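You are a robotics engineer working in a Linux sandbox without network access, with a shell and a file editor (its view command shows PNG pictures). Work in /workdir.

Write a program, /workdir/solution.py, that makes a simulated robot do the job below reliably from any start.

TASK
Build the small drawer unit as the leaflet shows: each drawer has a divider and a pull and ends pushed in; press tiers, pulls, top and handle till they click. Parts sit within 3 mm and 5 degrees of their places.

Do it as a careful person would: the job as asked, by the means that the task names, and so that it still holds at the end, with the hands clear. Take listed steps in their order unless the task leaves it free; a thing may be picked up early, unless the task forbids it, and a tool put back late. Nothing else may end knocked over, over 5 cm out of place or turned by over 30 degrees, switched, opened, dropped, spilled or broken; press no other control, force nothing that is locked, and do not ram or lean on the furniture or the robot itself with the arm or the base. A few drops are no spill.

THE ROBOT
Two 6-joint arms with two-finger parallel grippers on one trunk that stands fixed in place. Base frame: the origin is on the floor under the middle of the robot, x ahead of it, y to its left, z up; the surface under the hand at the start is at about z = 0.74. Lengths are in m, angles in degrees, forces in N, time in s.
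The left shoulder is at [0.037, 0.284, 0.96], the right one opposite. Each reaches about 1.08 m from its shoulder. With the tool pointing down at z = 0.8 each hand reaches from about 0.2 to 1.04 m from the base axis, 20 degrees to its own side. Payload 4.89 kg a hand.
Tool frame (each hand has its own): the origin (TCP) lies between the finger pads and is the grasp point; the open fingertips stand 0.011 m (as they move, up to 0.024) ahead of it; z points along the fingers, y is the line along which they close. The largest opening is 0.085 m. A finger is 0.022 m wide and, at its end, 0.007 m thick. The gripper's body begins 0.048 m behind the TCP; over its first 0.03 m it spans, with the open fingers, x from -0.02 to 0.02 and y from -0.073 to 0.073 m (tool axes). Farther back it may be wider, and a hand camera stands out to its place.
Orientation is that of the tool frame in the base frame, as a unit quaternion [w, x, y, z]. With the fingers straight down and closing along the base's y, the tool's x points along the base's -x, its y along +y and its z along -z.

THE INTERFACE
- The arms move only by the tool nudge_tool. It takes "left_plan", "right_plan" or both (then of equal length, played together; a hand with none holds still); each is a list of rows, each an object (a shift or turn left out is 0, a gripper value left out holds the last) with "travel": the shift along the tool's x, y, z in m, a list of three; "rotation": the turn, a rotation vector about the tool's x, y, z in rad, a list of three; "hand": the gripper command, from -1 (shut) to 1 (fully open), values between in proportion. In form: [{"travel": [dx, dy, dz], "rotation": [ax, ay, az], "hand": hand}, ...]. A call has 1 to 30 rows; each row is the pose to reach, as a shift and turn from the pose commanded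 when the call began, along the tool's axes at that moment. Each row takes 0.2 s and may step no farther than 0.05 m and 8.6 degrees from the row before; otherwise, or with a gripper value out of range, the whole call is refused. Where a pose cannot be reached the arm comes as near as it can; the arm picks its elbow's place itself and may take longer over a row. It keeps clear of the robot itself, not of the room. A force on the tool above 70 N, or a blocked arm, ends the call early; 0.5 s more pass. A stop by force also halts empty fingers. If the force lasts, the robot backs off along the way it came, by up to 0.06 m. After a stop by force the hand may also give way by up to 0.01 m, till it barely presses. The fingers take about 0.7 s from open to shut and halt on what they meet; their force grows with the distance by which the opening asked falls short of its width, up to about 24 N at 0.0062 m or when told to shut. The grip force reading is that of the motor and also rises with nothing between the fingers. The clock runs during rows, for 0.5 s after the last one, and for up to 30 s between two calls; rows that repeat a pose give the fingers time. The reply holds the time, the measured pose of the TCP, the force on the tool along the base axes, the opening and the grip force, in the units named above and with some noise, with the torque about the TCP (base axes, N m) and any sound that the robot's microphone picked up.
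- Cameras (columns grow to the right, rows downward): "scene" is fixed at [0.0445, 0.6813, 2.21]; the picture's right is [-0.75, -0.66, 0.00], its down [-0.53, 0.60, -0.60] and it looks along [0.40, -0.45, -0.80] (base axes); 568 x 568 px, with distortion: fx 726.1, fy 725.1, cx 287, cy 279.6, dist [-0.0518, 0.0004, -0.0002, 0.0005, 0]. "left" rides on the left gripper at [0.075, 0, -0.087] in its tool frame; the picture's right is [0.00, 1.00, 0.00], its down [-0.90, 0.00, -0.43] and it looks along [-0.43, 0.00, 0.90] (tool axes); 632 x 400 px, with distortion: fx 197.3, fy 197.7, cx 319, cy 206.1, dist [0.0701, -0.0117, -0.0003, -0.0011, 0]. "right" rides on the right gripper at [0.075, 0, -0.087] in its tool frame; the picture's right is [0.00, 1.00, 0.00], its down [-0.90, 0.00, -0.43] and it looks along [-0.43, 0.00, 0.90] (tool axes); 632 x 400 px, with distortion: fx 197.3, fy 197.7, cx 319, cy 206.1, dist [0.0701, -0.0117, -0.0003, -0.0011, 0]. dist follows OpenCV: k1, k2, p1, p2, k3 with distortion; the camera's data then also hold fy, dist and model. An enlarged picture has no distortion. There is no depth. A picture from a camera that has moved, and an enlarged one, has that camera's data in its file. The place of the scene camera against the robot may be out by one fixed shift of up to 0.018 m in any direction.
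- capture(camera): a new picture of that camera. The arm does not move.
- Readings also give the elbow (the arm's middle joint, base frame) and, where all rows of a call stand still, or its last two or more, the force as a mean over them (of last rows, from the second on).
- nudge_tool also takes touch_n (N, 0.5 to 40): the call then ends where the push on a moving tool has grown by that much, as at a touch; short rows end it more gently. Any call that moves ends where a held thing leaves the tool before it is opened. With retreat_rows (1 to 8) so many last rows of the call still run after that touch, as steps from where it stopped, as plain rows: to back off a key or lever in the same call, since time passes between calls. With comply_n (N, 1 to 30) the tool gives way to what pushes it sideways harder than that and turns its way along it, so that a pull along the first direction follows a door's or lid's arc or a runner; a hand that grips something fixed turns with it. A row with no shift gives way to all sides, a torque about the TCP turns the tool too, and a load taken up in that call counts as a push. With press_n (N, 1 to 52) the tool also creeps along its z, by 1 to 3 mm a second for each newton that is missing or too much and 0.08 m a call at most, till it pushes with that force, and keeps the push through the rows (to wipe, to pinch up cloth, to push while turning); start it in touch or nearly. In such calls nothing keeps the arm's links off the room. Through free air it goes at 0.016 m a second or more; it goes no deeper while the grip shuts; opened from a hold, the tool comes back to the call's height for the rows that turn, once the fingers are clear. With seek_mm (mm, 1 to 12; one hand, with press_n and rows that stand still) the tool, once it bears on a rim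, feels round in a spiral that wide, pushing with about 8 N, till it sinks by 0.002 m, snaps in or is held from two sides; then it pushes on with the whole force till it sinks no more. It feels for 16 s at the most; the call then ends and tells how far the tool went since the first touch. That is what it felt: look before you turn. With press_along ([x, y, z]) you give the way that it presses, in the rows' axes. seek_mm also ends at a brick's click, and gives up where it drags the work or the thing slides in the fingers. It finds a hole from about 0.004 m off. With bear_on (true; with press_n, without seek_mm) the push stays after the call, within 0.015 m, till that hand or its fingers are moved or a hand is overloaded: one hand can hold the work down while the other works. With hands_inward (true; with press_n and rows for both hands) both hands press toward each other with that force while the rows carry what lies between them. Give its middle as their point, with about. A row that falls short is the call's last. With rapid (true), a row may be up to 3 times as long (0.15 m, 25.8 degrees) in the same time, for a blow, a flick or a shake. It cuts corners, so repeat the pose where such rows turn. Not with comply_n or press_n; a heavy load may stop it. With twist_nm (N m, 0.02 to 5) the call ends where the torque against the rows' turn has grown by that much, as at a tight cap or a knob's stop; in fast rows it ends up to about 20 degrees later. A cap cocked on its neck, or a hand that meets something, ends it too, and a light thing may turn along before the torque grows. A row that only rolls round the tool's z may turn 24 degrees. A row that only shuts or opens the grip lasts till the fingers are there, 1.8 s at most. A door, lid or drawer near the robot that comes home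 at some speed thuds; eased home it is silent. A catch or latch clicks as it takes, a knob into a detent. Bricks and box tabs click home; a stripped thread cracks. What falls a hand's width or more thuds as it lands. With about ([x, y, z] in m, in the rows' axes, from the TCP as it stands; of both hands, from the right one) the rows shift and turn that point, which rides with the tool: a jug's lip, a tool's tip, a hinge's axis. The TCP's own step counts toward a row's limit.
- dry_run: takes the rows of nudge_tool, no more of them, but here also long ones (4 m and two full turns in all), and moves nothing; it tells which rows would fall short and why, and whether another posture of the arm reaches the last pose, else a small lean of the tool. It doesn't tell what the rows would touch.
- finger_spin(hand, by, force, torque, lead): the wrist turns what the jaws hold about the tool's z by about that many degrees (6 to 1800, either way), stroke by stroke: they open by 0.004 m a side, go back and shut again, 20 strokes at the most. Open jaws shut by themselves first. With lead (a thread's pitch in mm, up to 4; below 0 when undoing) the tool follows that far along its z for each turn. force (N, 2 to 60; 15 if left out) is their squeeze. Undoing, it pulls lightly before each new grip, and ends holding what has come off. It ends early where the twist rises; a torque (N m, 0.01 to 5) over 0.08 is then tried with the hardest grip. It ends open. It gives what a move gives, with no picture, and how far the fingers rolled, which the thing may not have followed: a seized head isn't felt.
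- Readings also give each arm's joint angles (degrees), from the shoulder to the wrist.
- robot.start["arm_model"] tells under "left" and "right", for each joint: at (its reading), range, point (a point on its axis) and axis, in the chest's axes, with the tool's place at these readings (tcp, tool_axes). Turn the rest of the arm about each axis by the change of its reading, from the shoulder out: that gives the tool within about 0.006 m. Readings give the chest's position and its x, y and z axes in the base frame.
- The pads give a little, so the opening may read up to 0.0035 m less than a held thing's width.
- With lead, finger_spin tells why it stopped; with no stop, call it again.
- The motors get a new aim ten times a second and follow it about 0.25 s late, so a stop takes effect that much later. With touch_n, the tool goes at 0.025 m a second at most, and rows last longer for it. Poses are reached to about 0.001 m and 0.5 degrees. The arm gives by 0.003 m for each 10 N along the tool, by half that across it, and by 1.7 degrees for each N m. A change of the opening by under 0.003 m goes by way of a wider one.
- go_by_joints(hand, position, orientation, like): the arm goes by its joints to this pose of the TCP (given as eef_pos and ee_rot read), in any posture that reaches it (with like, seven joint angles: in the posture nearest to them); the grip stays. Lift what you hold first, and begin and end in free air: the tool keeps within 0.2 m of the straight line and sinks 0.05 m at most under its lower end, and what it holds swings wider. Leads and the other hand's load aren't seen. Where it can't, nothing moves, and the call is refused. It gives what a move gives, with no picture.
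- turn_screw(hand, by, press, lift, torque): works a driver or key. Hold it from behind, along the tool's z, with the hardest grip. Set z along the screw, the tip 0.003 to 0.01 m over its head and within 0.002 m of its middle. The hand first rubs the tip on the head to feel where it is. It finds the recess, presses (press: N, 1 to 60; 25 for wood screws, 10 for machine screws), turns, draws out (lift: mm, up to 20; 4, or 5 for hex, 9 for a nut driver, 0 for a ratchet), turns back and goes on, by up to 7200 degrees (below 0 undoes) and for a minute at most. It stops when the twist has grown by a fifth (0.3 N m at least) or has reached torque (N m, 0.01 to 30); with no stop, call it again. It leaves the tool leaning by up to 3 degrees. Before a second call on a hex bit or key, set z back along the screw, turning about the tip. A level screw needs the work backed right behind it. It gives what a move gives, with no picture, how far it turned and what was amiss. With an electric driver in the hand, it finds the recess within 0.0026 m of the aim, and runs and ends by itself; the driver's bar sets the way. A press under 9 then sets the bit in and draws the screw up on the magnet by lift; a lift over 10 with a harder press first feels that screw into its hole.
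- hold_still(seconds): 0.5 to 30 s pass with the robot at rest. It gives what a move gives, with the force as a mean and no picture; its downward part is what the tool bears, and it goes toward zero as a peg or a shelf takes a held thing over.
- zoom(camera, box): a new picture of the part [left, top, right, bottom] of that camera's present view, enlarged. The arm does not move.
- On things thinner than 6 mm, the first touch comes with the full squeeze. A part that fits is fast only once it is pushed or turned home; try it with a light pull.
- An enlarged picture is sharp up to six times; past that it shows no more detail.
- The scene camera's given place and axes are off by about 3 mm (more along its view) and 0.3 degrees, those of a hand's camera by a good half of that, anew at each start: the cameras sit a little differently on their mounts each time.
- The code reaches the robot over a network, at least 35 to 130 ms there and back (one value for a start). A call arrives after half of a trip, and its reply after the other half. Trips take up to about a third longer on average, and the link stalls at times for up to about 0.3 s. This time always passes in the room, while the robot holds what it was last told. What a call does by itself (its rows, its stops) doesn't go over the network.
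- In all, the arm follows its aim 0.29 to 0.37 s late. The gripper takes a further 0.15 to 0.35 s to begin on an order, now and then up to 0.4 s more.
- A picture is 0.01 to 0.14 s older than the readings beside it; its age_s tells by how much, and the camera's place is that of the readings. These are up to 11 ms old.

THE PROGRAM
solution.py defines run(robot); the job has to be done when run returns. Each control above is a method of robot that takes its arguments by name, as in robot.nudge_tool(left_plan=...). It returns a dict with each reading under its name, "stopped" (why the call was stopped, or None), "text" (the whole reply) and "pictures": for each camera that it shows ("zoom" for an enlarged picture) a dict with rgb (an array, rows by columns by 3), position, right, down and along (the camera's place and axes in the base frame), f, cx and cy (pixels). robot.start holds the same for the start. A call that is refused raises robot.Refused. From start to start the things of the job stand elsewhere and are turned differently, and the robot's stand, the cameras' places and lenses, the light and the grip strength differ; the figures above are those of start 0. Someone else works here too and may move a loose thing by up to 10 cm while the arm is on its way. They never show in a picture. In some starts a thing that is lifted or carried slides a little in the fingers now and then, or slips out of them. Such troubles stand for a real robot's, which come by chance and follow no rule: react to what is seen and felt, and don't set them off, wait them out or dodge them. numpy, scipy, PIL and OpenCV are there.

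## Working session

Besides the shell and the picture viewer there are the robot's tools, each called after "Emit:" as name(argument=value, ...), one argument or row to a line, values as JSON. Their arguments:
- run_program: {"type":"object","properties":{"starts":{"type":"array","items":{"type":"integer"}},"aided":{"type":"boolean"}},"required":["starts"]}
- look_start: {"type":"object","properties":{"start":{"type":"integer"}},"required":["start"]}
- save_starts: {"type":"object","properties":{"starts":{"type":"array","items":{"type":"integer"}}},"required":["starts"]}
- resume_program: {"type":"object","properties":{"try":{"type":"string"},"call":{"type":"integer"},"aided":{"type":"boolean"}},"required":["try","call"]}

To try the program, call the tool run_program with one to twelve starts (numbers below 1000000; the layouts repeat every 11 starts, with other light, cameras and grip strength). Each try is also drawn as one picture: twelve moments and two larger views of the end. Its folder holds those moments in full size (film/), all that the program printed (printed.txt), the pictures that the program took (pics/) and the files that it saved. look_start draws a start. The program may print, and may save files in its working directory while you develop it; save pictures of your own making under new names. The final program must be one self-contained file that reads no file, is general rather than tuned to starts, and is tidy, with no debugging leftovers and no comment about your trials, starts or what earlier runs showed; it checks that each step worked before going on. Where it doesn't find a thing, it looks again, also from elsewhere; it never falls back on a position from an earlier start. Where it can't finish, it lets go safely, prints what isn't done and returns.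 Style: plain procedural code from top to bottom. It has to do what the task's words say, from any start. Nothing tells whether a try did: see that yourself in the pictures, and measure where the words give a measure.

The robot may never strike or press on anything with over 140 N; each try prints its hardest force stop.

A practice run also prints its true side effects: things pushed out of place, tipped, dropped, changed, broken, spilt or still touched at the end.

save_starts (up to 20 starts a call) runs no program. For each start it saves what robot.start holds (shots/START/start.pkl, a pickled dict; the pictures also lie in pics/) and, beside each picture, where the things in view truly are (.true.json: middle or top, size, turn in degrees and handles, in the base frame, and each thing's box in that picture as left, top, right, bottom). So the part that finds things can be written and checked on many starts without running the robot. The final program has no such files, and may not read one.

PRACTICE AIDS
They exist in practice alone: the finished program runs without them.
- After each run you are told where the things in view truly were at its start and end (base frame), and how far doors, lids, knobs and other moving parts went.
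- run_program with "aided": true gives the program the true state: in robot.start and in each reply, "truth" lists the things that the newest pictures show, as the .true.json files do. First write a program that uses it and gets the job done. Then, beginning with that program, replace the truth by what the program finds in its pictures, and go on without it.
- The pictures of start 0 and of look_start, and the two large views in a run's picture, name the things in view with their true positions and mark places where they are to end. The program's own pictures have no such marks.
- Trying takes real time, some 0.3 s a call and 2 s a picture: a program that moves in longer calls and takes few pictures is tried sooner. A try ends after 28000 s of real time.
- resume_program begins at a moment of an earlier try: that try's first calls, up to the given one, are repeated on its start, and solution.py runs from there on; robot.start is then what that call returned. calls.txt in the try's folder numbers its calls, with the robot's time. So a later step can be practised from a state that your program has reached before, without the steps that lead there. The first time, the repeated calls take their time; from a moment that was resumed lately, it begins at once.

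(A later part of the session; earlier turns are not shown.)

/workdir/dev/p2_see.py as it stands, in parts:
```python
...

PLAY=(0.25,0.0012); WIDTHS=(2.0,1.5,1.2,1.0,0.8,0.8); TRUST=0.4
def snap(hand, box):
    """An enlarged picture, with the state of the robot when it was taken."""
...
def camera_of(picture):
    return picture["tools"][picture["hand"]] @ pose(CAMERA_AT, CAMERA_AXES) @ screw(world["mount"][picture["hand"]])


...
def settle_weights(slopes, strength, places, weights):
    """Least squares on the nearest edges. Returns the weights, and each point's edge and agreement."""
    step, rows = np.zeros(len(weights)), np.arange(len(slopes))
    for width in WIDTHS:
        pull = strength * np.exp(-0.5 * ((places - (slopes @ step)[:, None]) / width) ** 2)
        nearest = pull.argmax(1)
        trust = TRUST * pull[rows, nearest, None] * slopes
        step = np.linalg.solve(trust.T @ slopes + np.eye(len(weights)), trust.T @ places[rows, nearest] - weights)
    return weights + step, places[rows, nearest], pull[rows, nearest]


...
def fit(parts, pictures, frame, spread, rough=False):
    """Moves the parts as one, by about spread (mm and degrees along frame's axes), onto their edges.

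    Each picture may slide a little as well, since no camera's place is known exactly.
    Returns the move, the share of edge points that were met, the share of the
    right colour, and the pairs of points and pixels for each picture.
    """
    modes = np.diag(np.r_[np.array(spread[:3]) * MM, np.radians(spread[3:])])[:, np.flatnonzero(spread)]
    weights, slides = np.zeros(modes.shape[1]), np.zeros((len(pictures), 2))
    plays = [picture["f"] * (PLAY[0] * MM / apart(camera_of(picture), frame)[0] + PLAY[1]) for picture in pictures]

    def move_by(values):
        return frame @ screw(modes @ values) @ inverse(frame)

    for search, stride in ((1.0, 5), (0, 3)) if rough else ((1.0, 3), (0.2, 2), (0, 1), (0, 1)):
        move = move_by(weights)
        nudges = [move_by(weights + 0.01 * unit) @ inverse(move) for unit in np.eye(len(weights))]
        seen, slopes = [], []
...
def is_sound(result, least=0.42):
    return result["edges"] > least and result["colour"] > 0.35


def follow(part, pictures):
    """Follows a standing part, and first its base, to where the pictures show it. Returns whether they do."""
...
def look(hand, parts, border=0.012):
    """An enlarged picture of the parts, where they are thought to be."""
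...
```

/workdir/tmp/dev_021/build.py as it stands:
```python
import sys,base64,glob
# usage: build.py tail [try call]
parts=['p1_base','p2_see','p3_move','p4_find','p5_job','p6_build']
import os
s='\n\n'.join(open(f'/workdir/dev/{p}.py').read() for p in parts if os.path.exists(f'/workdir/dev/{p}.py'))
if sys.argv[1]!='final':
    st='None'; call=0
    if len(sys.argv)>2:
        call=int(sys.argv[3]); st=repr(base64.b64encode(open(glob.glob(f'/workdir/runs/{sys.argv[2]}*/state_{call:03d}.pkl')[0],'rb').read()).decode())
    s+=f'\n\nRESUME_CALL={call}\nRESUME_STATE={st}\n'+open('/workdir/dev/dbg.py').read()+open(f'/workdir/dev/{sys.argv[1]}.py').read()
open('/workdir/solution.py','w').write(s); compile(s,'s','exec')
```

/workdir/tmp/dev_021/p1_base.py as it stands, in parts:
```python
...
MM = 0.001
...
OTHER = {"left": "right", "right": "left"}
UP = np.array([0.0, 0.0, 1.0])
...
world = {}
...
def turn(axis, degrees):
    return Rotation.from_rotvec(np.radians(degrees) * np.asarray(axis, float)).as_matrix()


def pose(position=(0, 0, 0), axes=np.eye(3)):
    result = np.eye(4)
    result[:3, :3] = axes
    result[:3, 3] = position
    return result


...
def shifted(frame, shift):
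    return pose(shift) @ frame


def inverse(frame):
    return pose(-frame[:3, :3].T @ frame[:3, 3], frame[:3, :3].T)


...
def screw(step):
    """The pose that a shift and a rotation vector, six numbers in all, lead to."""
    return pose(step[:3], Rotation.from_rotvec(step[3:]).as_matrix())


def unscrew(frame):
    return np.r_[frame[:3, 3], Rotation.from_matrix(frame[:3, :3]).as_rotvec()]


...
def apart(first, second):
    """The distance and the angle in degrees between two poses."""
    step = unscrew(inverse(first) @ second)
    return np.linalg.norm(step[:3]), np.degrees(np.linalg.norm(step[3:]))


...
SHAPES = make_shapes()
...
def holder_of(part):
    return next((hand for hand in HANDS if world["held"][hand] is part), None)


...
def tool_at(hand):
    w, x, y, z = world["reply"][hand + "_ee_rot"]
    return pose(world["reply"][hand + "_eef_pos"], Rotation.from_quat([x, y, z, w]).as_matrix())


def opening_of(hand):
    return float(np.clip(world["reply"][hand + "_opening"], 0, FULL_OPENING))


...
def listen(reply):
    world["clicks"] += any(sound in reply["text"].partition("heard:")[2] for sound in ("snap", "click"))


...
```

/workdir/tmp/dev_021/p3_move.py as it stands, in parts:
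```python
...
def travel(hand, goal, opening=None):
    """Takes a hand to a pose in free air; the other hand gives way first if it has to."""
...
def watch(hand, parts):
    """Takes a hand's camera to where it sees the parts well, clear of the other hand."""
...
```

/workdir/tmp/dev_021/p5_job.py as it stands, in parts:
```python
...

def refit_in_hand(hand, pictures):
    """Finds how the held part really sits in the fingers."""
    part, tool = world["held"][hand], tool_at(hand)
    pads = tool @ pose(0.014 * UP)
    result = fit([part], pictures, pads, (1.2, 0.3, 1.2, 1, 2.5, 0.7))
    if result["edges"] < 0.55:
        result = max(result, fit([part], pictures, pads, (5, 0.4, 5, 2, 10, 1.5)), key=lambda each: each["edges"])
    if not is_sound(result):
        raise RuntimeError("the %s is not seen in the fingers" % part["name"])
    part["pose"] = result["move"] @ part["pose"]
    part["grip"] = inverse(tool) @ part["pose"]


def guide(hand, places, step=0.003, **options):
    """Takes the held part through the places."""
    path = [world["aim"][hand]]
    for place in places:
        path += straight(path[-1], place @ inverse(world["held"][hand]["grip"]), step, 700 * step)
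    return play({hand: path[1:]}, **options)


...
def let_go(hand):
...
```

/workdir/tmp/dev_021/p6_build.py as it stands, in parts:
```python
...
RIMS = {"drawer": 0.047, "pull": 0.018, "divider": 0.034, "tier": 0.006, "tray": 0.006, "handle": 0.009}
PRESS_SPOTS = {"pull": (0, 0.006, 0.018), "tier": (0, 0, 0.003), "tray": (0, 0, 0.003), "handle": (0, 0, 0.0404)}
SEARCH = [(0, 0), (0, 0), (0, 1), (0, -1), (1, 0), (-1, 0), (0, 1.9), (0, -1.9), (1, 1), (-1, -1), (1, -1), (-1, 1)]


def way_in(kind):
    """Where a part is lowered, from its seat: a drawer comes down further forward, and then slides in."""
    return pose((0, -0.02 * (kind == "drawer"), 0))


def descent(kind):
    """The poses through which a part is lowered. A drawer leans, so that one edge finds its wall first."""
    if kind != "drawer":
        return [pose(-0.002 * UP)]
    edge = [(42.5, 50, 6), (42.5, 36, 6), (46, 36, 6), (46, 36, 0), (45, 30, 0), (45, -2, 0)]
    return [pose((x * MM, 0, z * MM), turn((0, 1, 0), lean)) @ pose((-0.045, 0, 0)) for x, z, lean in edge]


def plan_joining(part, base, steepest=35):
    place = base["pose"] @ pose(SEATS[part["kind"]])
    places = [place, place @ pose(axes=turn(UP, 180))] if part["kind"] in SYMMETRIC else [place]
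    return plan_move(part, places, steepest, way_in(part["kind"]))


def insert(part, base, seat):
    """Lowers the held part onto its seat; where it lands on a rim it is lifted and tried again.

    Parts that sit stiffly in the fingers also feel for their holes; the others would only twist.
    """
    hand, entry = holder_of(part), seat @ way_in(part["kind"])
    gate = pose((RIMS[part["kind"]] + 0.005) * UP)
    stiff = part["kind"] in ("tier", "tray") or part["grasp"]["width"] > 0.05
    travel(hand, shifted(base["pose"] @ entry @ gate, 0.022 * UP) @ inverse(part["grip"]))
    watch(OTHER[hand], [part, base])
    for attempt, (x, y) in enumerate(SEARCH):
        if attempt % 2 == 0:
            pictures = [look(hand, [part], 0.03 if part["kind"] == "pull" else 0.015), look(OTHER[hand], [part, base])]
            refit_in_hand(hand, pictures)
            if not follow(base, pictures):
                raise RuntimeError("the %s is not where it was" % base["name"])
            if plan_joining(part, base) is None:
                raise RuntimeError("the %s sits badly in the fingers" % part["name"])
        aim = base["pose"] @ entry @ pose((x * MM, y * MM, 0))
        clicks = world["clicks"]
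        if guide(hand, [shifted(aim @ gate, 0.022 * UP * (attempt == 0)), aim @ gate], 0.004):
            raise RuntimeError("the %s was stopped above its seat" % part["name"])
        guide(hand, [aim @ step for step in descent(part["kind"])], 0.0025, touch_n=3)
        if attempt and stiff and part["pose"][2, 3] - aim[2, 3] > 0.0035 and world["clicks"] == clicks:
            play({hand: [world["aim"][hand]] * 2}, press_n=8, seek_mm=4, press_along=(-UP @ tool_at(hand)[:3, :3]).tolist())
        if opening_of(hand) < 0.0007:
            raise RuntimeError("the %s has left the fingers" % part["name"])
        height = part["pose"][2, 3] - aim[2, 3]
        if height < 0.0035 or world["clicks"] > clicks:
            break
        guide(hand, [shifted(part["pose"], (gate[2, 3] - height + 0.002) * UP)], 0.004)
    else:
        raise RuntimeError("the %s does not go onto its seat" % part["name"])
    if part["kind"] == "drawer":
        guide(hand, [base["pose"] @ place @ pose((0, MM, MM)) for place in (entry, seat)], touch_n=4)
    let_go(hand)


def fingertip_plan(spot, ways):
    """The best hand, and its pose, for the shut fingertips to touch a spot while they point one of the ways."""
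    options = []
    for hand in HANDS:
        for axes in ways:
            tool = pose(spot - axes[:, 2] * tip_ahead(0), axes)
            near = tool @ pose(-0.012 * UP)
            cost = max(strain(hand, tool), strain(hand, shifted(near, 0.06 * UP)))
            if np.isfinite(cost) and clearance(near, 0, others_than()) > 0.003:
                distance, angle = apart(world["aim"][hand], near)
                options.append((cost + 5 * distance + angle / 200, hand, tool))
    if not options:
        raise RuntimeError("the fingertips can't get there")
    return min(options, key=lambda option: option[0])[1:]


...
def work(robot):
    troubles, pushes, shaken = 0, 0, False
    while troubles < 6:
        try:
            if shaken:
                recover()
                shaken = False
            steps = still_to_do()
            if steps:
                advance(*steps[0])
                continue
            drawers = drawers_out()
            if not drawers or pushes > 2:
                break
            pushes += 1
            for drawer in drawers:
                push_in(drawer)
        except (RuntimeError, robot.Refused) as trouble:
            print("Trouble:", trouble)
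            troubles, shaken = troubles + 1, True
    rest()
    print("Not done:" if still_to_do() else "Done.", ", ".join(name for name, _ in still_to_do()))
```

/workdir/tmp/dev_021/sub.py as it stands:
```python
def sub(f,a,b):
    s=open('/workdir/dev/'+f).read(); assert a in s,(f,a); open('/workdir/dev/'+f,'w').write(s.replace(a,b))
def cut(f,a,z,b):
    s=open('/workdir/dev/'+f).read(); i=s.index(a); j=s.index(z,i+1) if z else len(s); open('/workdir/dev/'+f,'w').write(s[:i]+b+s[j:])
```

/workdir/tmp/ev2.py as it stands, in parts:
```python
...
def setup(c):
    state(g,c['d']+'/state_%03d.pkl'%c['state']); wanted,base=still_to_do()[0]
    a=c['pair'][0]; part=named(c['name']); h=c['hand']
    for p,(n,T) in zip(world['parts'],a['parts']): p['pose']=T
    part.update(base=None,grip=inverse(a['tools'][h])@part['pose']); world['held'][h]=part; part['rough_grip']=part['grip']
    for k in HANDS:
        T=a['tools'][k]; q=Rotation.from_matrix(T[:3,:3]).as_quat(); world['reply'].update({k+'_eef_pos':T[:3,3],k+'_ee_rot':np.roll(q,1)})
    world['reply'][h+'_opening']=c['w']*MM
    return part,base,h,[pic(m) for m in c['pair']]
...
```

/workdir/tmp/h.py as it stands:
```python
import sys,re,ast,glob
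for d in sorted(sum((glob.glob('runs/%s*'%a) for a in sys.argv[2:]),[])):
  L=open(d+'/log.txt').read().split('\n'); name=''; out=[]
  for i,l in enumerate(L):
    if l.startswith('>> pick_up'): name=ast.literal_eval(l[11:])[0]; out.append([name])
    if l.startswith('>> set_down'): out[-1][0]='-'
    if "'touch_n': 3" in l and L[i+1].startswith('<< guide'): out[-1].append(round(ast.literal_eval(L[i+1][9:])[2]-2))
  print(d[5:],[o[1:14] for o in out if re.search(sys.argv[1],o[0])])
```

```bash
cd /workdir && cat > tmp/ed.py <<'EOF'
import sys; sys.path.insert(0,'dev')
from sub import *
sub('p2_see.py','''PLAY=(0.25,0.0012); WIDTHS=(2.0,1.5,1.2,1.0,0.8,0.8); TRUST=0.4
''','')
sub('p2_see.py','for width in WIDTHS:','for width in (2.0, 1.5, 1.2, 1.0, 0.8, 0.8):')
sub('p2_see.py','trust = TRUST * pull','trust = 0.25 * pull')
sub('p2_see.py','(PLAY[0] * MM / apart(camera_of(picture), frame)[0] + PLAY[1])','(0.25 * MM / apart(camera_of(picture), frame)[0] + 0.0012)')
cut('p5_job.py','def refit_in_hand','def guide','''def refit_in_hand(hand, pictures):
    """Finds how the held part really sits in the fingers: it may slide and turn along the pads, but hardly across them."""
    part, tool, pads = world["held"][hand], tool_at(hand), pose(0.014 * UP)
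    slide = unscrew(inverse(pads) @ part["grip"] @ part["grasp"]["tool"] @ pads) * (1, 0, 1, 0, 1, 0)
    part["pose"] = tool @ pads @ screw(slide) @ inverse(part["grasp"]["tool"] @ pads)
    sag = 0.25 if part["kind"] == "divider" else 1
    result = fit([part], pictures, tool @ pads, (1.2, 0.3 * sag, 1.2, sag, 2.5, 0.7 * sag))
    if result["edges"] < 0.55:
        wider = fit([part], pictures, tool @ pads, (5, 0.4 * sag, 5, 2 * sag, 10, 1.5 * sag))
        result = wider if wider["edges"] > result["edges"] + 0.02 else result
    if not is_sound(result):
        raise RuntimeError("the %s is not seen in the fingers" % part["name"])
    part["pose"] = result["move"] @ part["pose"]
    part["grip"] = inverse(tool) @ part["pose"]


''')
cut('p6_build.py','SEARCH = ','def way_in','''
# Drawers and dividers go in leaning, so that one lower edge finds its wall first: that edge's x, z and the lean.
LEANING = {"drawer": [(42.5, 50, 6), (42.5, 36, 6), (46, 36, 6), (46, 36, 0), (45, 30, 0), (45, -4, 0)],
           "divider": [(40, 39, 6), (40, 28, 6), (43.2, 28, 6), (43.2, 28, 0), (42.4, 22, 0), (42.4, -4, 0)]}

# Offsets in mm at which a part is tried in turn; those that lean find their x by themselves.
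SEARCH = [(0, 0), (0, 0), (0, 1), (0, -1), (1, 0), (-1, 0), (0, 1.9), (0, -1.9), (1, 1), (-1, -1), (1, -1), (-1, 1), (1.9, 0), (-1.9, 0)]
LEANING_SEARCH = [(0, 0), (0, -0.9), (0, 0.9), (0, 0), (0, -1.8), (0, 1.8), (-1.2, -0.5), (1.2, 0.5), (-1.2, 0.9), (1.2, -0.9)]


''')
cut('p6_build.py','def descent','def plan_joining','''def descent(kind):
    """The poses, from its seat, through which a part is lowered."""
    edge = pose((-SHAPES[kind]["high"][0], 0, 0))
    return [pose((x * MM, 0, z * MM), turn((0, 1, 0), lean)) @ edge for x, z, lean in LEANING.get(kind, [])] or [pose(-0.002 * UP)]


''')
cut('p6_build.py','def insert','def fingertip_plan','''def insert(part, base, seat):
    """Lowers the held part onto its seat; where it lands on a rim it is lifted and tried again."""
    hand, kind = holder_of(part), part["kind"]
    entry, gate = seat @ way_in(kind), pose((RIMS[kind] + 0.005) * UP)
    travel(hand, shifted(base["pose"] @ entry @ gate, 0.022 * UP) @ inverse(part["grip"]))
    watch(OTHER[hand], [part, base])
    for attempt, (x, y) in enumerate(LEANING_SEARCH if kind in LEANING else SEARCH):
        if attempt % 2 == 0:
            pictures = [look(hand, [part], 0.03 if kind == "pull" else 0.015), look(OTHER[hand], [part, base])]
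            refit_in_hand(hand, pictures)
            if not follow(base, pictures):
                raise RuntimeError("the %s is not where it was" % base["name"])
            if plan_joining(part, base) is None:
                raise RuntimeError("the %s sits badly in the fingers" % part["name"])
        aim = base["pose"] @ entry @ pose((x * MM, y * MM, 0))
        clicks = world["clicks"]
        if guide(hand, [shifted(aim @ gate, 0.022 * UP * (attempt == 0)), aim @ gate], 0.004):
            raise RuntimeError("the %s was stopped above its seat" % part["name"])
        steps = [aim @ step for step in descent(kind)]
        guide(hand, steps, 0.0025, touch_n=3)
        if 0.006 < part["pose"][2, 3] - aim[2, 3] < 0.02 and kind in LEANING:
            guide(hand, steps[-1:], 0.0025, touch_n=4)
        if opening_of(hand) < 0.0007:
            raise RuntimeError("the %s has left the fingers" % part["name"])
        height = part["pose"][2, 3] - aim[2, 3]
        if height < (0.01 if kind in LEANING else 0.0035) or world["clicks"] > clicks:
            break
        guide(hand, [shifted(part["pose"], (gate[2, 3] - height + 0.002) * UP)], 0.004)
    else:
        raise RuntimeError("the %s does not go onto its seat" % part["name"])
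    if kind == "drawer":
        guide(hand, [base["pose"] @ place @ pose((0, MM, MM)) for place in (entry, seat)], touch_n=4)
    let_go(hand)


''')
sub('p1_base.py','''    world["clicks"] += any(sound in reply["text"].partition("heard:")[2] for sound in ("snap", "click"))''',
'''    sounds = reply["text"].partition("heard:")[2].partition("\\n")[0]
    world["clicks"] += ("snap" in sounds or "click" in sounds) - ("pop" in sounds)''')
sub('p6_build.py','while troubles < 6','while troubles < 5')
EOF
python tmp/ed.py && python dev/build.py full && grep -h "heard" runs/021*/log.txt runs/020*/log.txt | sed 's/.*heard/heard/' | sort | uniq -c; sed -n 1,12p runs/021_start14/calls.txt | cut -c1-200; python tmp/ev2.py "." "x=1" 2>&1 | tail -15
```

```text
      2 heard: pop
      1 heard: pop, snap
     48 heard: snap
1 2.8 s nudge_tool
2 2.9 s zoom
3 3.0 s zoom
4 4.9 s nudge_tool
5 5.0 s zoom
6 5.1 s zoom
7 7.7 s nudge_tool
8 7.8 s zoom
9 7.8 s zoom
10 9.8 s nudge_tool
11 9.9 s zoom
12 10.0 s zoom
Traceback (most recent call last):
  File "/workdir/tmp/ev2.py", line 33, in <module>
    try: g['refit_in_hand'](h,pics)
         ~~~~~~~~~~~~~~~~~~^^^^^^^^
  File "code", line 1146, in refit_in_hand
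KeyError: 'grasp'
```

```bash
cd /workdir && sed -i "s/part\['rough_grip'\]=part\['grip'\]/part['grasp']={'tool':inverse(part['grip'])}/" tmp/ev2.py && python tmp/ev2.py "." "x=1" 2>&1 | tail -15
```

```text
x=1 edges 0.694 242
   ('divider', False) 22 mean [-0.6  0.7 33.7] std [1.04 0.52 1.05 0.15] grip [0.6 0.1 1.  0.2 1.3 0.1]
   ('divider', True) 14 mean [-0.4  0.5  1.7] std [0.89 0.83 1.04 0.24] grip [0.6 0.1 0.9 0.2 0.9 0.1]
   ('drawer', False) 2 mean [ 0.3 -0.   3.3] std [0.3 0.3 0.1 0. ] grip [0.6 0.  0.8 0.3 0.3 0. ]
   ('drawer', True) 22 mean [-0.1  0.1 -0.1] std [0.45 0.48 0.45 0.2 ] grip [0.6 0.1 0.5 0.2 0.2 0.1]
   ('handle', False) 8 mean [ 0.7 -1.   7.7] std [1.26 0.66 0.64 0.22] grip [1.  0.2 1.  0.5 1.5 0.2]
   ('handle', True) 3 mean [-0.1 -1.1  1. ] std [0.18 0.69 0.12 0.19] grip [0.9 0.1 1.4 0.2 1.9 0.3]
   ('pull', False) 2 mean [ 1.7 -0.3 10.3] std [0.55 0.5  0.   0.  ] grip [1.3 0.  1.2 0.1 0.1 0.1]
   ('pull', True) 22 mean [-0.   0.1  0.6] std [0.98 0.49 0.41 0.46] grip [0.7 0.1 1.1 0.4 0.7 0.4]
   ('tier', False) 2 mean [-0.  -0.1  4.6] std [0.01 0.95 0.17 0.12] grip [0.6 0.1 0.7 0.2 0.2 0.1]
   ('tier', True) 15 mean [-0.1 -0.   0.7] std [0.61 0.5  0.66 0.28] grip [0.8 0.1 0.5 0.2 0.2 0.1]
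   ('tray', False) 8 mean [0.1 0.1 3.9] std [0.6  0.66 0.31 0.13] grip [0.8 0.2 0.9 0.7 0.1 0. ]
   ('tray', True) 5 mean [ 0.4 -0.4  0.2] std [0.29 0.21 0.34 0.19] grip [0.9 0.2 1.1 0.7 0.1 0. ]
```

Emit:
run_program(
  starts=[15,19,21,23,24,25,26,27],
)

```text
start 15: the program ran to its end; ended at 1160 s after 563 calls; force stops 0; side effects: none; picture: runs/022_start15/film.png
truly, at the start (base frame, m): grey tier middle [0.915, -0.143, 0.765], turned -105.0 degrees; frosted drawer middle [0.705, -0.256, 0.758], turned -28.0 degrees; drawer divider middle [0.867, 0.235, 0.761], turned -105.0 degrees; frosted drawer middle [0.777, -0.422, 0.758], turned -6.0 degrees; drawer divider middle [0.901, 0.226, 0.761], turned -105.0 degrees; frosted drawer middle [0.915, -0.284, 0.758], turned -86.0 degrees; drawer divider middle [0.935, 0.217, 0.761], turned -105.0 degrees; purple tier middle [0.698, 0.131, 0.765], turned -22.0 degrees; yellow tier middle [0.692, -0.075, 0.765], turned 39.0 degrees; top tray middle [0.895, 0.028, 0.748], turned 173.0 degrees; carry handle middle [0.981, 0.22, 0.776], turned -136.0 degrees; drawer pull middle [1.066, -0.31, 0.749], turned -92.0 degrees; drawer pull middle [0.898, -0.397, 0.749], turned 56.0 degrees; drawer pull middle [0.664, -0.466, 0.749], turned -36.0 degrees; yellow grass sprig middle [0.667, 0.453, 0.771], turned -90.0 degrees; thumb nut middle [0.667, 0.62, 0.75], turned 180.0 degrees
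truly, at the end (base frame, m): grey tier middle [0.736, -0.035, 0.765], turned -92.0 degrees; frosted drawer middle [0.737, -0.035, 0.805], turned 88.0 degrees; frosted drawer middle [0.737, -0.036, 0.849], turned 88.0 degrees; frosted drawer middle [0.734, -0.034, 0.761], turned -92.0 degrees; purple tier middle [0.736, -0.035, 0.809], turned 88.0 degrees; yellow tier middle [0.736, -0.035, 0.853], turned 88.0 degrees; top tray middle [0.736, -0.035, 0.881], turned 88.0 degrees; carry handle middle [0.736, -0.035, 0.897], turned -92.0 degrees; drawer pull middle [0.807, -0.038, 0.859], turned 88.0 degrees; drawer pull middle [0.807, -0.037, 0.814], turned 88.0 degrees; drawer pull middle [0.664, -0.032, 0.77], turned -92.0 degrees; boxwood sprig middle [0.667, 0.387, 0.771], turned -90.0 degrees; yellow grass sprig middle [0.667, 0.453, 0.771], turned -90.0 degrees; boxwood sprig middle [0.721, 0.387, 0.771], turned -90.0 degrees; purple flower sprig middle [0.721, 0.453, 0.771], turned -90.0 degrees; yellow grass sprig middle [0.775, 0.387, 0.771], turned -90.0 degrees
Trouble: the drawer 1 does not go onto its seat
Trouble: the handle does not go onto its seat
Trouble: the drawer 3 is not seen in the unit
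Trouble: the drawer 3 is not seen in the unit
Trouble: the drawer 3 is not seen in the unit
Done.

start 19: the program ran to its end; ended at 694 s after 306 calls; force stops 0; side effects: none; picture: runs/022_start19/film.png
truly, at the start (base frame, m): grey tier middle [0.896, -0.17, 0.765], turned -91.0 degrees; frosted drawer middle [0.737, -0.243, 0.758], turned 80.0 degrees; drawer divider middle [0.865, 0.135, 0.761], turned -99.0 degrees; frosted drawer middle [0.713, -0.485, 0.758], turned 174.0 degrees; drawer divider middle [0.9, 0.13, 0.761], turned -99.0 degrees; frosted drawer middle [0.952, -0.324, 0.758], turned 8.0 degrees; drawer divider middle [0.934, 0.124, 0.761], turned -99.0 degrees; purple tier middle [0.742, 0.206, 0.765], turned 113.0 degrees; yellow tier middle [0.754, -0.026, 0.765], turned 80.0 degrees; top tray middle [1.015, -0.015, 0.748], turned -5.0 degrees; carry handle middle [0.971, 0.119, 0.767], turned -99.0 degrees; drawer pull middle [0.875, -0.47, 0.749], turned 69.0 degrees; drawer pull middle [0.886, -0.524, 0.749], turned -125.0 degrees; drawer pull middle [0.85, -0.368, 0.749], turned 53.0 degrees; boxwood sprig middle [0.717, 0.337, 0.771], turned -90.0 degrees
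truly, at the end (base frame, m): grey tier middle [0.805, -0.001, 0.765], turned -90.0 degrees; frosted drawer middle [0.804, 0.0, 0.805], turned -90.0 degrees; drawer divider middle [0.816, -0.001, 0.761], turned -90.0 degrees; frosted drawer middle [0.804, 0.0, 0.761], turned -90.0 degrees; drawer divider middle [0.816, 0.0, 0.805], turned -90.0 degrees; frosted drawer middle [0.804, -0.002, 0.849], turned -91.0 degrees; drawer divider middle [0.816, -0.001, 0.849], turned -90.0 degrees; purple tier middle [0.805, -0.001, 0.809], turned -90.0 degrees; yellow tier middle [0.805, -0.001, 0.853], turned -91.0 degrees; top tray middle [0.805, -0.001, 0.881], turned 89.0 degrees; carry handle middle [0.805, -0.001, 0.897], turned -90.0 degrees; drawer pull middle [0.734, -0.001, 0.859], turned -90.0 degrees; drawer pull middle [0.734, 0.0, 0.77], turned -90.0 degrees; drawer pull middle [0.734, 0.0, 0.814], turned -90.0 degrees; yellow grass sprig middle [0.717, 0.403, 0.771], turned -90.0 degrees; boxwood sprig middle [0.717, 0.337, 0.771], turned -90.0 degrees
Done.

start 21: the program ran to its end; ended at 697 s after 308 calls; force stops 0; side effects: none; picture: runs/022_start21/film.png
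truly, at the start (base frame, m): grey tier middle [0.866, -0.099, 0.765], turned -98.0 degrees; frosted drawer middle [0.69, -0.251, 0.758], turned -84.0 degrees; drawer divider middle [0.83, 0.212, 0.761], turned -95.0 degrees; frosted drawer middle [0.745, -0.392, 0.758], turned -168.0 degrees; drawer divider middle [0.865, 0.209, 0.761], turned -95.0 degrees; frosted drawer middle [0.903, -0.292, 0.758], turned 147.0 degrees; drawer divider middle [0.9, 0.206, 0.761], turned -95.0 degrees; purple tier middle [0.7, 0.127, 0.765], turned 111.0 degrees; yellow tier middle [0.69, -0.045, 0.765], turned 83.0 degrees; top tray middle [0.873, 0.062, 0.748], turned -95.0 degrees; carry handle middle [0.937, 0.203, 0.767], turned -95.0 degrees; drawer pull middle [0.693, -0.159, 0.749], turned 168.0 degrees; drawer pull middle [0.93, -0.433, 0.749], turned 172.0 degrees; drawer pull middle [1.024, -0.471, 0.749], turned -156.0 degrees; boxwood sprig middle [0.667, 0.387, 0.771], turned -90.0 degrees; boxwood sprig middle [0.721, 0.387, 0.771], turned -90.0 degrees
truly, at the end (base frame, m): grey tier middle [0.732, -0.045, 0.765], turned -91.0 degrees; frosted drawer middle [0.73, -0.044, 0.761], turned -91.0 degrees; drawer divider middle [0.743, -0.044, 0.761], turned -91.0 degrees; frosted drawer middle [0.731, -0.044, 0.805], turned -91.0 degrees; drawer divider middle [0.742, -0.044, 0.805], turned -91.0 degrees; frosted drawer middle [0.731, -0.045, 0.849], turned -91.0 degrees; drawer divider middle [0.743, -0.045, 0.849], turned -91.0 degrees; purple tier middle [0.732, -0.045, 0.809], turned -91.0 degrees; yellow tier middle [0.732, -0.045, 0.853], turned -91.0 degrees; top tray middle [0.732, -0.045, 0.881], turned -91.0 degrees; carry handle middle [0.732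, -0.045, 0.897], turned -91.0 degrees; drawer pull middle [0.661, -0.044, 0.859], turned -91.0 degrees; drawer pull middle [0.661, -0.043, 0.77], turned -90.0 degrees; drawer pull middle [0.661, -0.043, 0.814], turned -91.0 degrees; boxwood sprig middle [0.667, 0.387, 0.771], turned -90.0 degrees; yellow grass sprig middle [0.667, 0.453, 0.771], turned -90.0 degrees
Done.

start 23: the program ran to its end; ended at 764 s after 327 calls; force stops 0; side effects: none; picture: runs/022_start23/film.png
truly, at the start (base frame, m): grey tier middle [0.909, -0.115, 0.765], turned -79.0 degrees; frosted drawer middle [0.718, -0.18, 0.758], turned -161.0 degrees; drawer divider middle [0.855, 0.232, 0.761], turned -76.0 degrees; frosted drawer middle [0.71, -0.41, 0.758], turned 78.0 degrees; drawer divider middle [0.889, 0.24, 0.761], turned -76.0 degrees; frosted drawer middle [0.934, -0.249, 0.758], turned -87.0 degrees; drawer divider middle [0.923, 0.249, 0.761], turned -76.0 degrees; purple tier middle [0.719, 0.232, 0.765], turned -52.0 degrees; yellow tier middle [0.711, 0.026, 0.765], turned -32.0 degrees; top tray middle [0.908, 0.062, 0.748], turned 25.0 degrees; carry handle middle [0.959, 0.257, 0.767], turned -76.0 degrees; drawer pull middle [0.923, -0.393, 0.749], turned 91.0 degrees; drawer pull middle [0.863, -0.435, 0.749], turned 165.0 degrees; drawer pull middle [0.991, -0.393, 0.749], turned -9.0 degrees; boxwood sprig middle [0.667, 0.387, 0.771], turned -90.0 degrees; boxwood sprig middle [0.721, 0.387, 0.771], turned -90.0 degrees
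truly, at the end (base frame, m): grey tier middle [0.75, -0.024, 0.765], turned -91.0 degrees; frosted drawer middle [0.749, -0.024, 0.849], turned -91.0 degrees; drawer divider middle [0.76, -0.024, 0.761], turned -91.0 degrees; frosted drawer middle [0.749, -0.024, 0.805], turned -91.0 degrees; drawer divider middle [0.761, -0.024, 0.805], turned -91.0 degrees; frosted drawer middle [0.748, -0.024, 0.761], turned -91.0 degrees; drawer divider middle [0.761, -0.024, 0.849], turned -91.0 degrees; purple tier middle [0.75, -0.024, 0.809], turned -91.0 degrees; yellow tier middle [0.75, -0.024, 0.853], turned -91.0 degrees; top tray middle [0.75, -0.024, 0.881], turned 89.0 degrees; carry handle middle [0.75, -0.024, 0.897], turned -91.0 degrees; drawer pull middle [0.679, -0.023, 0.814], turned -90.0 degrees; drawer pull middle [0.678, -0.023, 0.77], turned -91.0 degrees; drawer pull middle [0.679, -0.023, 0.859], turned -91.0 degrees; boxwood sprig middle [0.667, 0.387, 0.771], turned -90.0 degrees; yellow grass sprig middle [0.667, 0.453, 0.771], turned -90.0 degrees
Done.

start 24: the program ran to its end; ended at 744 s after 315 calls; force stops 0; side effects: none; picture: runs/022_start24/film.png
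truly, at the start (base frame, m): grey tier middle [0.803, -0.102, 0.765], turned 172.0 degrees; frosted drawer middle [0.752, -0.294, 0.758], turned 40.0 degrees; drawer divider middle [0.868, 0.234, 0.761], turned -83.0 degrees; frosted drawer middle [0.752, -0.448, 0.758], turned -74.0 degrees; drawer divider middle [0.903, 0.238, 0.761], turned -83.0 degrees; frosted drawer middle [0.964, -0.106, 0.758], turned 113.0 degrees; drawer divider middle [0.937, 0.242, 0.761], turned -83.0 degrees; purple tier middle [0.748, 0.268, 0.765], turned -168.0 degrees; yellow tier middle [0.778, 0.097, 0.765], turned -86.0 degrees; top tray middle [0.989, 0.061, 0.748], turned -100.0 degrees; carry handle middle [0.974, 0.247, 0.767], turned -83.0 degrees; drawer pull middle [0.879, -0.226, 0.749], turned 53.0 degrees; drawer pull middle [0.96, -0.258, 0.749], turned 125.0 degrees; drawer pull middle [0.866, -0.311, 0.749], turned 149.0 degrees
truly, at the end (base frame, m): grey tier middle [0.805, -0.043, 0.765], turned -91.0 degrees; frosted drawer middle [0.803, -0.043, 0.805], turned -91.0 degrees; frosted drawer middle [0.803, -0.043, 0.761], turned -91.0 degrees; frosted drawer middle [0.803, -0.043, 0.849], turned -91.0 degrees; purple tier middle [0.805, -0.043, 0.809], turned -91.0 degrees; yellow tier middle [0.805, -0.043, 0.853], turned -91.0 degrees; top tray middle [0.805, -0.043, 0.881], turned -91.0 degrees; carry handle middle [0.805, -0.043, 0.897], turned -91.0 degrees; drawer pull middle [0.734, -0.042, 0.814], turned -91.0 degrees; drawer pull middle [0.733, -0.042, 0.859], turned -91.0 degrees; drawer pull middle [0.733, -0.042, 0.77], turned -91.0 degrees; boxwood sprig middle [0.717, 0.387, 0.771], turned -90.0 degrees; yellow grass sprig middle [0.717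, 0.453, 0.771], turned -90.0 degrees; boxwood sprig middle [0.771, 0.387, 0.771], turned -90.0 degrees; purple flower sprig middle [0.771, 0.453, 0.771], turned -90.0 degrees; yellow grass sprig middle [0.825, 0.387, 0.771], turned -90.0 degrees
Done.

start 25: the program ran to its end; ended at 785 s after 320 calls; force stops 0; side effects: none; picture: runs/022_start25/film.png
truly, at the start (base frame, m): grey tier middle [0.873, -0.079, 0.765], turned -99.0 degrees; frosted drawer middle [0.692, -0.123, 0.758], turned 155.0 degrees; drawer divider middle [0.822, 0.212, 0.761], turned -89.0 degrees; frosted drawer middle [0.879, -0.437, 0.758], turned 74.0 degrees; drawer divider middle [0.857, 0.213, 0.761], turned -89.0 degrees; frosted drawer middle [0.855, -0.293, 0.758], turned 87.0 degrees; drawer divider middle [0.892, 0.213, 0.761], turned -89.0 degrees; purple tier middle [0.71, 0.241, 0.765], turned 5.0 degrees; yellow tier middle [0.671, 0.056, 0.765], turned -15.0 degrees; top tray middle [0.852, 0.082, 0.748], turned 92.0 degrees; carry handle middle [0.929, 0.214, 0.767], turned -89.0 degrees; drawer pull middle [0.703, -0.417, 0.749], turned -56.0 degrees; drawer pull middle [0.726, -0.344, 0.749], turned -167.0 degrees; drawer pull middle [0.991, -0.318, 0.749], turned -114.0 degrees; boxwood sprig middle [0.667, 0.387, 0.771], turned -90.0 degrees; boxwood sprig middle [0.721, 0.387, 0.771], turned -90.0 degrees
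truly, at the end (base frame, m): grey tier middle [0.707, 0.028, 0.765], turned -90.0 degrees; frosted drawer middle [0.705, 0.028, 0.761], turned -89.0 degrees; drawer divider middle [0.716, 0.028, 0.761], turned -89.0 degrees; frosted drawer middle [0.706, 0.029, 0.849], turned -90.0 degrees; drawer divider middle [0.717, 0.028, 0.805], turned -89.0 degrees; frosted drawer middle [0.705, 0.028, 0.805], turned -89.0 degrees; drawer divider middle [0.892, 0.213, 0.761], turned -89.0 degrees; purple tier middle [0.707, 0.028, 0.809], turned -90.0 degrees; yellow tier middle [0.707, 0.028, 0.853], turned -90.0 degrees; top tray middle [0.852, 0.082, 0.748], turned 92.0 degrees; carry handle middle [0.929, 0.214, 0.767], turned -89.0 degrees; drawer pull middle [0.636, 0.028, 0.814], turned -90.0 degrees; drawer pull middle [0.635, 0.028, 0.77], turned -89.0 degrees; drawer pull middle [0.729, -0.062, 0.752], turned -44.0 degrees; boxwood sprig middle [0.667, 0.387, 0.771], turned -90.0 degrees; yellow grass sprig middle [0.667, 0.453, 0.771], turned -90.0 degrees
Trouble: the right hand was stopped on its way: stopped in row 10 (right hand): the held thing left
Trouble: the right hand was stopped on its way: stopped in row 18 (right hand): the held thing left
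Trouble: no pull is to be seen
Trouble: no pull is to be seen
Trouble: no pull is to be seen
Not done: pull, divider, top tray, handle

start 26: the program ran to its end; ended at 686 s after 310 calls; force stops 0; side effects: none; picture: runs/022_start26/film.png
truly, at the start (base frame, m): grey tier middle [0.915, -0.143, 0.765], turned -105.0 degrees; frosted drawer middle [0.705, -0.256, 0.758], turned -28.0 degrees; drawer divider middle [0.867, 0.235, 0.761], turned -105.0 degrees; frosted drawer middle [0.777, -0.422, 0.758], turned -6.0 degrees; drawer divider middle [0.901, 0.226, 0.761], turned -105.0 degrees; frosted drawer middle [0.915, -0.284, 0.758], turned -86.0 degrees; drawer divider middle [0.935, 0.217, 0.761], turned -105.0 degrees; purple tier middle [0.698, 0.131, 0.765], turned -22.0 degrees; yellow tier middle [0.692, -0.075, 0.765], turned 39.0 degrees; top tray middle [0.895, 0.028, 0.748], turned 173.0 degrees; carry handle middle [0.981, 0.22, 0.776], turned -136.0 degrees; drawer pull middle [1.066, -0.31, 0.749], turned -92.0 degrees; drawer pull middle [0.898, -0.397, 0.749], turned 56.0 degrees; drawer pull middle [0.664, -0.466, 0.749], turned -36.0 degrees; yellow grass sprig middle [0.667, 0.453, 0.771], turned -90.0 degrees; thumb nut middle [0.667, 0.62, 0.75], turned 180.0 degrees
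truly, at the end (base frame, m): grey tier middle [0.74, -0.037, 0.765], turned -91.0 degrees; frosted drawer middle [0.738, -0.037, 0.805], turned -91.0 degrees; frosted drawer middle [0.739, -0.036, 0.849], turned -91.0 degrees; frosted drawer middle [0.739, -0.036, 0.761], turned -91.0 degrees; purple tier middle [0.74, -0.037, 0.809], turned -91.0 degrees; yellow tier middle [0.74, -0.037, 0.853], turned -91.0 degrees; top tray middle [0.74, -0.037, 0.881], turned -91.0 degrees; carry handle middle [0.74, -0.037, 0.897], turned -91.0 degrees; drawer pull middle [0.669, -0.035, 0.859], turned -91.0 degrees; drawer pull middle [0.669, -0.035, 0.814], turned -91.0 degrees; drawer pull middle [0.669, -0.035, 0.77], turned -91.0 degrees; boxwood sprig middle [0.667, 0.387, 0.771], turned -90.0 degrees; yellow grass sprig middle [0.667, 0.453, 0.771], turned -90.0 degrees; boxwood sprig middle [0.721, 0.387, 0.771], turned -90.0 degrees; purple flower sprig middle [0.721, 0.453, 0.771], turned -90.0 degrees; yellow grass sprig middle [0.775, 0.387, 0.771], turned -90.0 degrees
Done.

start 27: the program ran to its end; ended at 751 s after 318 calls; force stops 0; side effects: none; picture: runs/022_start27/film.png
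truly, at the start (base frame, m): grey tier middle [0.701, -0.099, 0.765], turned -75.0 degrees; frosted drawer middle [0.689, -0.264, 0.758], turned -91.0 degrees; drawer divider middle [0.841, 0.255, 0.761], turned -109.0 degrees; frosted drawer middle [0.73, -0.409, 0.758], turned -93.0 degrees; drawer divider middle [0.874, 0.243, 0.761], turned -109.0 degrees; frosted drawer middle [0.922, -0.136, 0.758], turned -104.0 degrees; drawer divider middle [0.907, 0.232, 0.761], turned -109.0 degrees; purple tier middle [0.702, 0.262, 0.765], turned 124.0 degrees; yellow tier middle [0.711, 0.077, 0.765], turned -88.0 degrees; top tray middle [0.917, 0.053, 0.748], turned 27.0 degrees; carry handle middle [0.942, 0.22, 0.767], turned -109.0 degrees; drawer pull middle [0.857, -0.347, 0.749], turned -113.0 degrees; drawer pull middle [0.986, -0.263, 0.749], turned 68.0 degrees; drawer pull middle [0.897, -0.283, 0.749], turned -148.0 degrees; boxwood sprig middle [0.667, 0.387, 0.771], turned -90.0 degrees; boxwood sprig middle [0.721, 0.387, 0.771], turned -90.0 degrees
truly, at the end (base frame, m): grey tier middle [0.758, -0.062, 0.765], turned -90.0 degrees; frosted drawer middle [0.757, -0.061, 0.761], turned -90.0 degrees; drawer divider middle [0.769, -0.062, 0.849], turned -90.0 degrees; frosted drawer middle [0.757, -0.062, 0.805], turned -90.0 degrees; drawer divider middle [0.769, -0.062, 0.805], turned -90.0 degrees; frosted drawer middle [0.757, -0.061, 0.849], turned -90.0 degrees; drawer divider middle [0.769, -0.062, 0.761], turned -90.0 degrees; purple tier middle [0.758, -0.062, 0.809], turned -90.0 degrees; yellow tier middle [0.758, -0.062, 0.853], turned -90.0 degrees; top tray middle [0.758, -0.062, 0.881], turned 90.0 degrees; carry handle middle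 [0.758, -0.062, 0.897], turned -90.0 degrees; drawer pull middle [0.687, -0.061, 0.77], turned -92.0 degrees; drawer pull middle [0.687, -0.061, 0.859], turned -91.0 degrees; drawer pull middle [0.687, -0.061, 0.814], turned -90.0 degrees; boxwood sprig middle [0.667, 0.387, 0.771], turned -90.0 degrees; yellow grass sprig middle [0.667, 0.453, 0.771], turned -90.0 degrees
Done.
```

```bash
cd /workdir; cp -r dev tmp/dev_022; python tmp/h.py divider 022; python tmp/h.py "tray|handle|tier" 022; python tmp/sum.py 022_start15 022_start25 | cut -c1-300; grep -n "survey\|best purple\|best yellow" runs/022_start15/log.txt | head -8 | cut -c1-700
```

```text
022_start15 [[36, 33, 35, 36, 33, 37, 36, 4], [5], [4]]
022_start19 [[4], [4], [3]]
022_start21 [[4], [5], [4]]
022_start23 [[32, 33, 3], [4], [3]]
022_start24 [[4], [4], [3]]
022_start25 [[5], [4]]
022_start26 [[4], [3], [4]]
022_start27 [[2], [4], [5]]
022_start15 [[1], [4, 1], [5, 4, 1], [10, 10, 9, 10, 9, 8, 9, 8, 9, 8, 10, 9, 9]]
022_start19 [[0], [1], [0], [8, 9, 1]]
022_start21 [[1], [1], [0], [8, 1]]
022_start23 [[1], [3], [1], [8, 1]]
022_start24 [[1], [1], [3], [8, 1]]
022_start25 [[1], [5, 1]]
022_start26 [[2], [1], [1], [8, 7, 10, 7, 7, 0]]
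022_start27 [[1], [1], [3], [8, 1]]
## 022_start15 == end real 2084
@21 grey tier [yellow tier l t0 w3] n1 e0.73 c0.90  down[720, 285] SLID[0.5, -0.1, 2.7, 0.39, 1.04, 0.18]
@33 grey tier [grey tier r t0 w3] n1 e0.44 c0.81  down[740, -30] SLID[-1.2, 0.2, 13.0, 0.29, 5.37, -0.18]
@45 drawer [drawer 3 r t0 w2.4] n2 e0.66 c0.64  ok
@77 divider [divider 2 l t0 w2.9] n8 e0.56 c0.63  SLID[-0.9, 0.0, 0.2, 0.13, -2.0, -0.07] SLID[-0.9, 0.0, -0.1, 0.11, -2.69, -0.04] off[0.3, 1.1, 0.7, 2.2, 0.15, 0.07]
@120 purple tier [purple tier l t0 w3] n1 e0.53 c0.66  off[0.2, -0.0, 1.3, 0.02, 0.01, 0.1] PRESS snap off[1.2, -0.4, 0.1, -0.21, -0.02, 0.09]
@142 drawer [drawer 1 r t0 w2.4] n10 e0.66 c0.59  !Trouble: the drawer 1 does not go onto its seat
@190 recover None n0   lost[]
@205 drawer n2 e0.22 c0.57  SLID[1.2, -0.0, 3.4, 0.61, -1.88, -0.1] ok
@233 divider [divider 1 l t0 w2.9] n1 e0.58 c0.69  SLID[-0.3, -0.1, 0.7, -0.15, 1.52, -0.02] ok
@249 yellow tier [yellow tier l t0 w3] n2 e0.64 c0.63  off[-1.2, 0.8, 1.8, 0.16, 0.57, -0.22] PRESS snap off[-1.6, 0.4, 0.2, 0.09, -0.12, 0.09]
@273 drawer [drawer 2 r t0 w2.4] n2 e0.21 c0.61  SLID[0.2, -0.0, 3.6, 0.53, 0.13, -0.09] ok
@291 pull [top tray l t5 w3] n1 e0.74 c0.78  down[735, 150]
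@304 pull [pull 3 r t30 w13.3] n1 e0.61 c0.66  down[885, -315]
@316 pull [pull 3 r t0 w24] n1 e0.47 c0.63  snap off[1.2, -0.2, 1.3, -0.2, 0.21, 0.37]
@332 divider [divider 3 l t15 w2.9] n1 e0.69 c0.65  off[-0.6, 0.6, 1.0, 0.69, 1.43, -0.08]
@347 top tray [top tray l t0 w3] n3 e0.65 c0.55  off[-0.3, 0.0, 1.5, 0.02, 0.22, -0.06] PRESS snap off[-1.9, -0.2, 0.7, -0.02, 0.08, -0.11]
@376 handle [handle l t20 w71.4] n14 e0.56 c0.57  SLID[1.4, -0.1, 1.0, 0.27, -2.1, 0.23] SLID[1.1, -0.2, 1.3, 0.2, -1.97, 0.31] SLID[1.1, -0.2, 1.3, 0.16, -1.9, 0.3] SLID[1.1, -0.2, 1.3, 0.16, -1.97, 0.28] SLID[1.2, -0.2, 1.2, 0.17, -1.92, 0.27] SLID[1.2, -0.2, 1.2, 0.21, -2.27, 0.3] SLID[1.1, -0.2,
@439 recover None n0   lost[]
@454 handle n14 e0.13 c0.00  SLID[0.9, -0.3, 1.7, -0.66, -3.68, -0.45] SLID[1.0, -0.1, 1.2, 0.07, -3.2, 0.08] SLID[1.1, -0.2, 1.1, -0.15, -2.43, -0.05] SLID[1.2, -0.2, 1.2, -0.13, -2.84, -0.1] SLID[1.2, -0.2, 1.1, -0.07, -2.98, 0.01] SLID[1.2, -0.2, 1.1, -0.06, -2.92, -0.06] snap off[-2.0, -0.6, 0.0
@521 recover None n0 e0.09 c0.00  lost[] !Trouble: the drawer 3 is not seen in the unit
@541 recover None n0 e0.27 c0.06  lost[] !Trouble: the drawer 3 is not seen in the unit !Done. 
## 022_start25 == end real 1569
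@21 grey tier [yellow tier l t15 w3] n1 e0.67 c0.87  down[1020, 330]
@33 grey tier [grey tier r t0 w3] n1 e0.68 c0.88  down[700, 30]
@45 drawer [drawer 2 r t0 w2.4] n2 e0.68 c0.57  ok
@78 divider [divider 1 l t0 w2.9] n1 e0.59 c0.73  SLID[0.7, 0.1, -0.9, 0.18, -1.71, 0.09] off[0.5, 0.6, 0.3, 1.9, 0.01, -0.1]
@94 purple tier [purple tier l t0 w3] n1 e0.61 c0.63  ok PRESS snap ok
@117 drawer [drawer 3 r t0 w2.4] n2 e0.65 c0.59  ok
@136 pull [pull 3 r t0 w24] n0 e0.71 c0.86  thud #142STOP:stopped in row 10 (right hand): the held thing left the tool; the commanded pose is n !Trouble: the right hand was stopped on its way: stopped in row 10 (right hand): the held thing left the tool; the commanded pose is now the measured one
@142 recover None n0   lost[]
@188 yellow tier [yellow tier l t15 w3] n2 e0.66 c0.64  off[-0.3, -0.4, 1.4, 0.01, 0.12, 0.11] PRESS snap ok
@215 drawer [drawer 1 r t0 w2.4] n2 e0.65 c0.65  ok
@234 pull [pull 1 r t25 w24] n0 e0.64 c0.88  thud #240STOP:stopped in row 18 (right hand): the held thing left the tool; the commanded pose is n !Trouble: the right hand was stopped on its way: stopped in row 18 (right hand): the held thing left the tool; the commanded pose is now the measured one
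@240 recover None n0   lost['pull 1']
@266 pull n0   !Trouble: no pull is to be seen
@266 recover None n0   lost['pull 1']
@292 pull n0   !Trouble: no pull is to be seen
@292 recover None n0   lost['pull 1']
@318 pull n0   !Trouble: no pull is to be seen !Not done: pull, divider, top tray, handle
1:>> survey 
7:  best yellow tier 12 q0.51
8:  best purple tier 12 q0.49
18:<< survey [('grey tier', [917.0, -140.0, 740.0, -105]), ('yellow tier', [693.0, -75.0, 740.0, 39]), ('purple tier', [700.0, 133.0, 740.0, 158]), ('top tray', [897.0, 29.0, 740.0, 173]), ('drawer 1', [706.0, -254.0, 740.0, -28]), ('drawer 2', [778.0, -421.0, 740.0, -6]), ('drawer 3', [916.0, -282.0, 740.0, -86]), ('pull 1', [666.0, -465.0, 740.0, -36]), ('pull 2', [899.0, -395.0, 740.0, 56]), ('pull 3', [1067.0, -309.0, 740.0, -93]), ('rack', [869.0, 237.0, 740.0, -105]), ('handle', [982.0, 222.0, 756.0, 43])]
320:>> survey 
326:  best yellow tier 13 q0.76
333:<< survey [('grey tier', [741.0, -35.0, 738.0, 88]), ('yellow tier', [720.0, 284.0, 738.0, 90]), ('top tray', [895.0, 27.0, 738.0, 173]), ('drawer 1', [774.0, -357.0, 988.0, 0]), ('drawer 2', [777.0, -422.0, 738.0, -6]), ('pull 2', [898.0, -397.0, 738.0, 56]), ('pull 3', [1066.0, -310.0, 740.0, -92]), ('rack', [867.0, 234.0, 740.0, -105]), ('handle', [980.0, 220.0, 756.0, 44])]
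730:>> survey 
```

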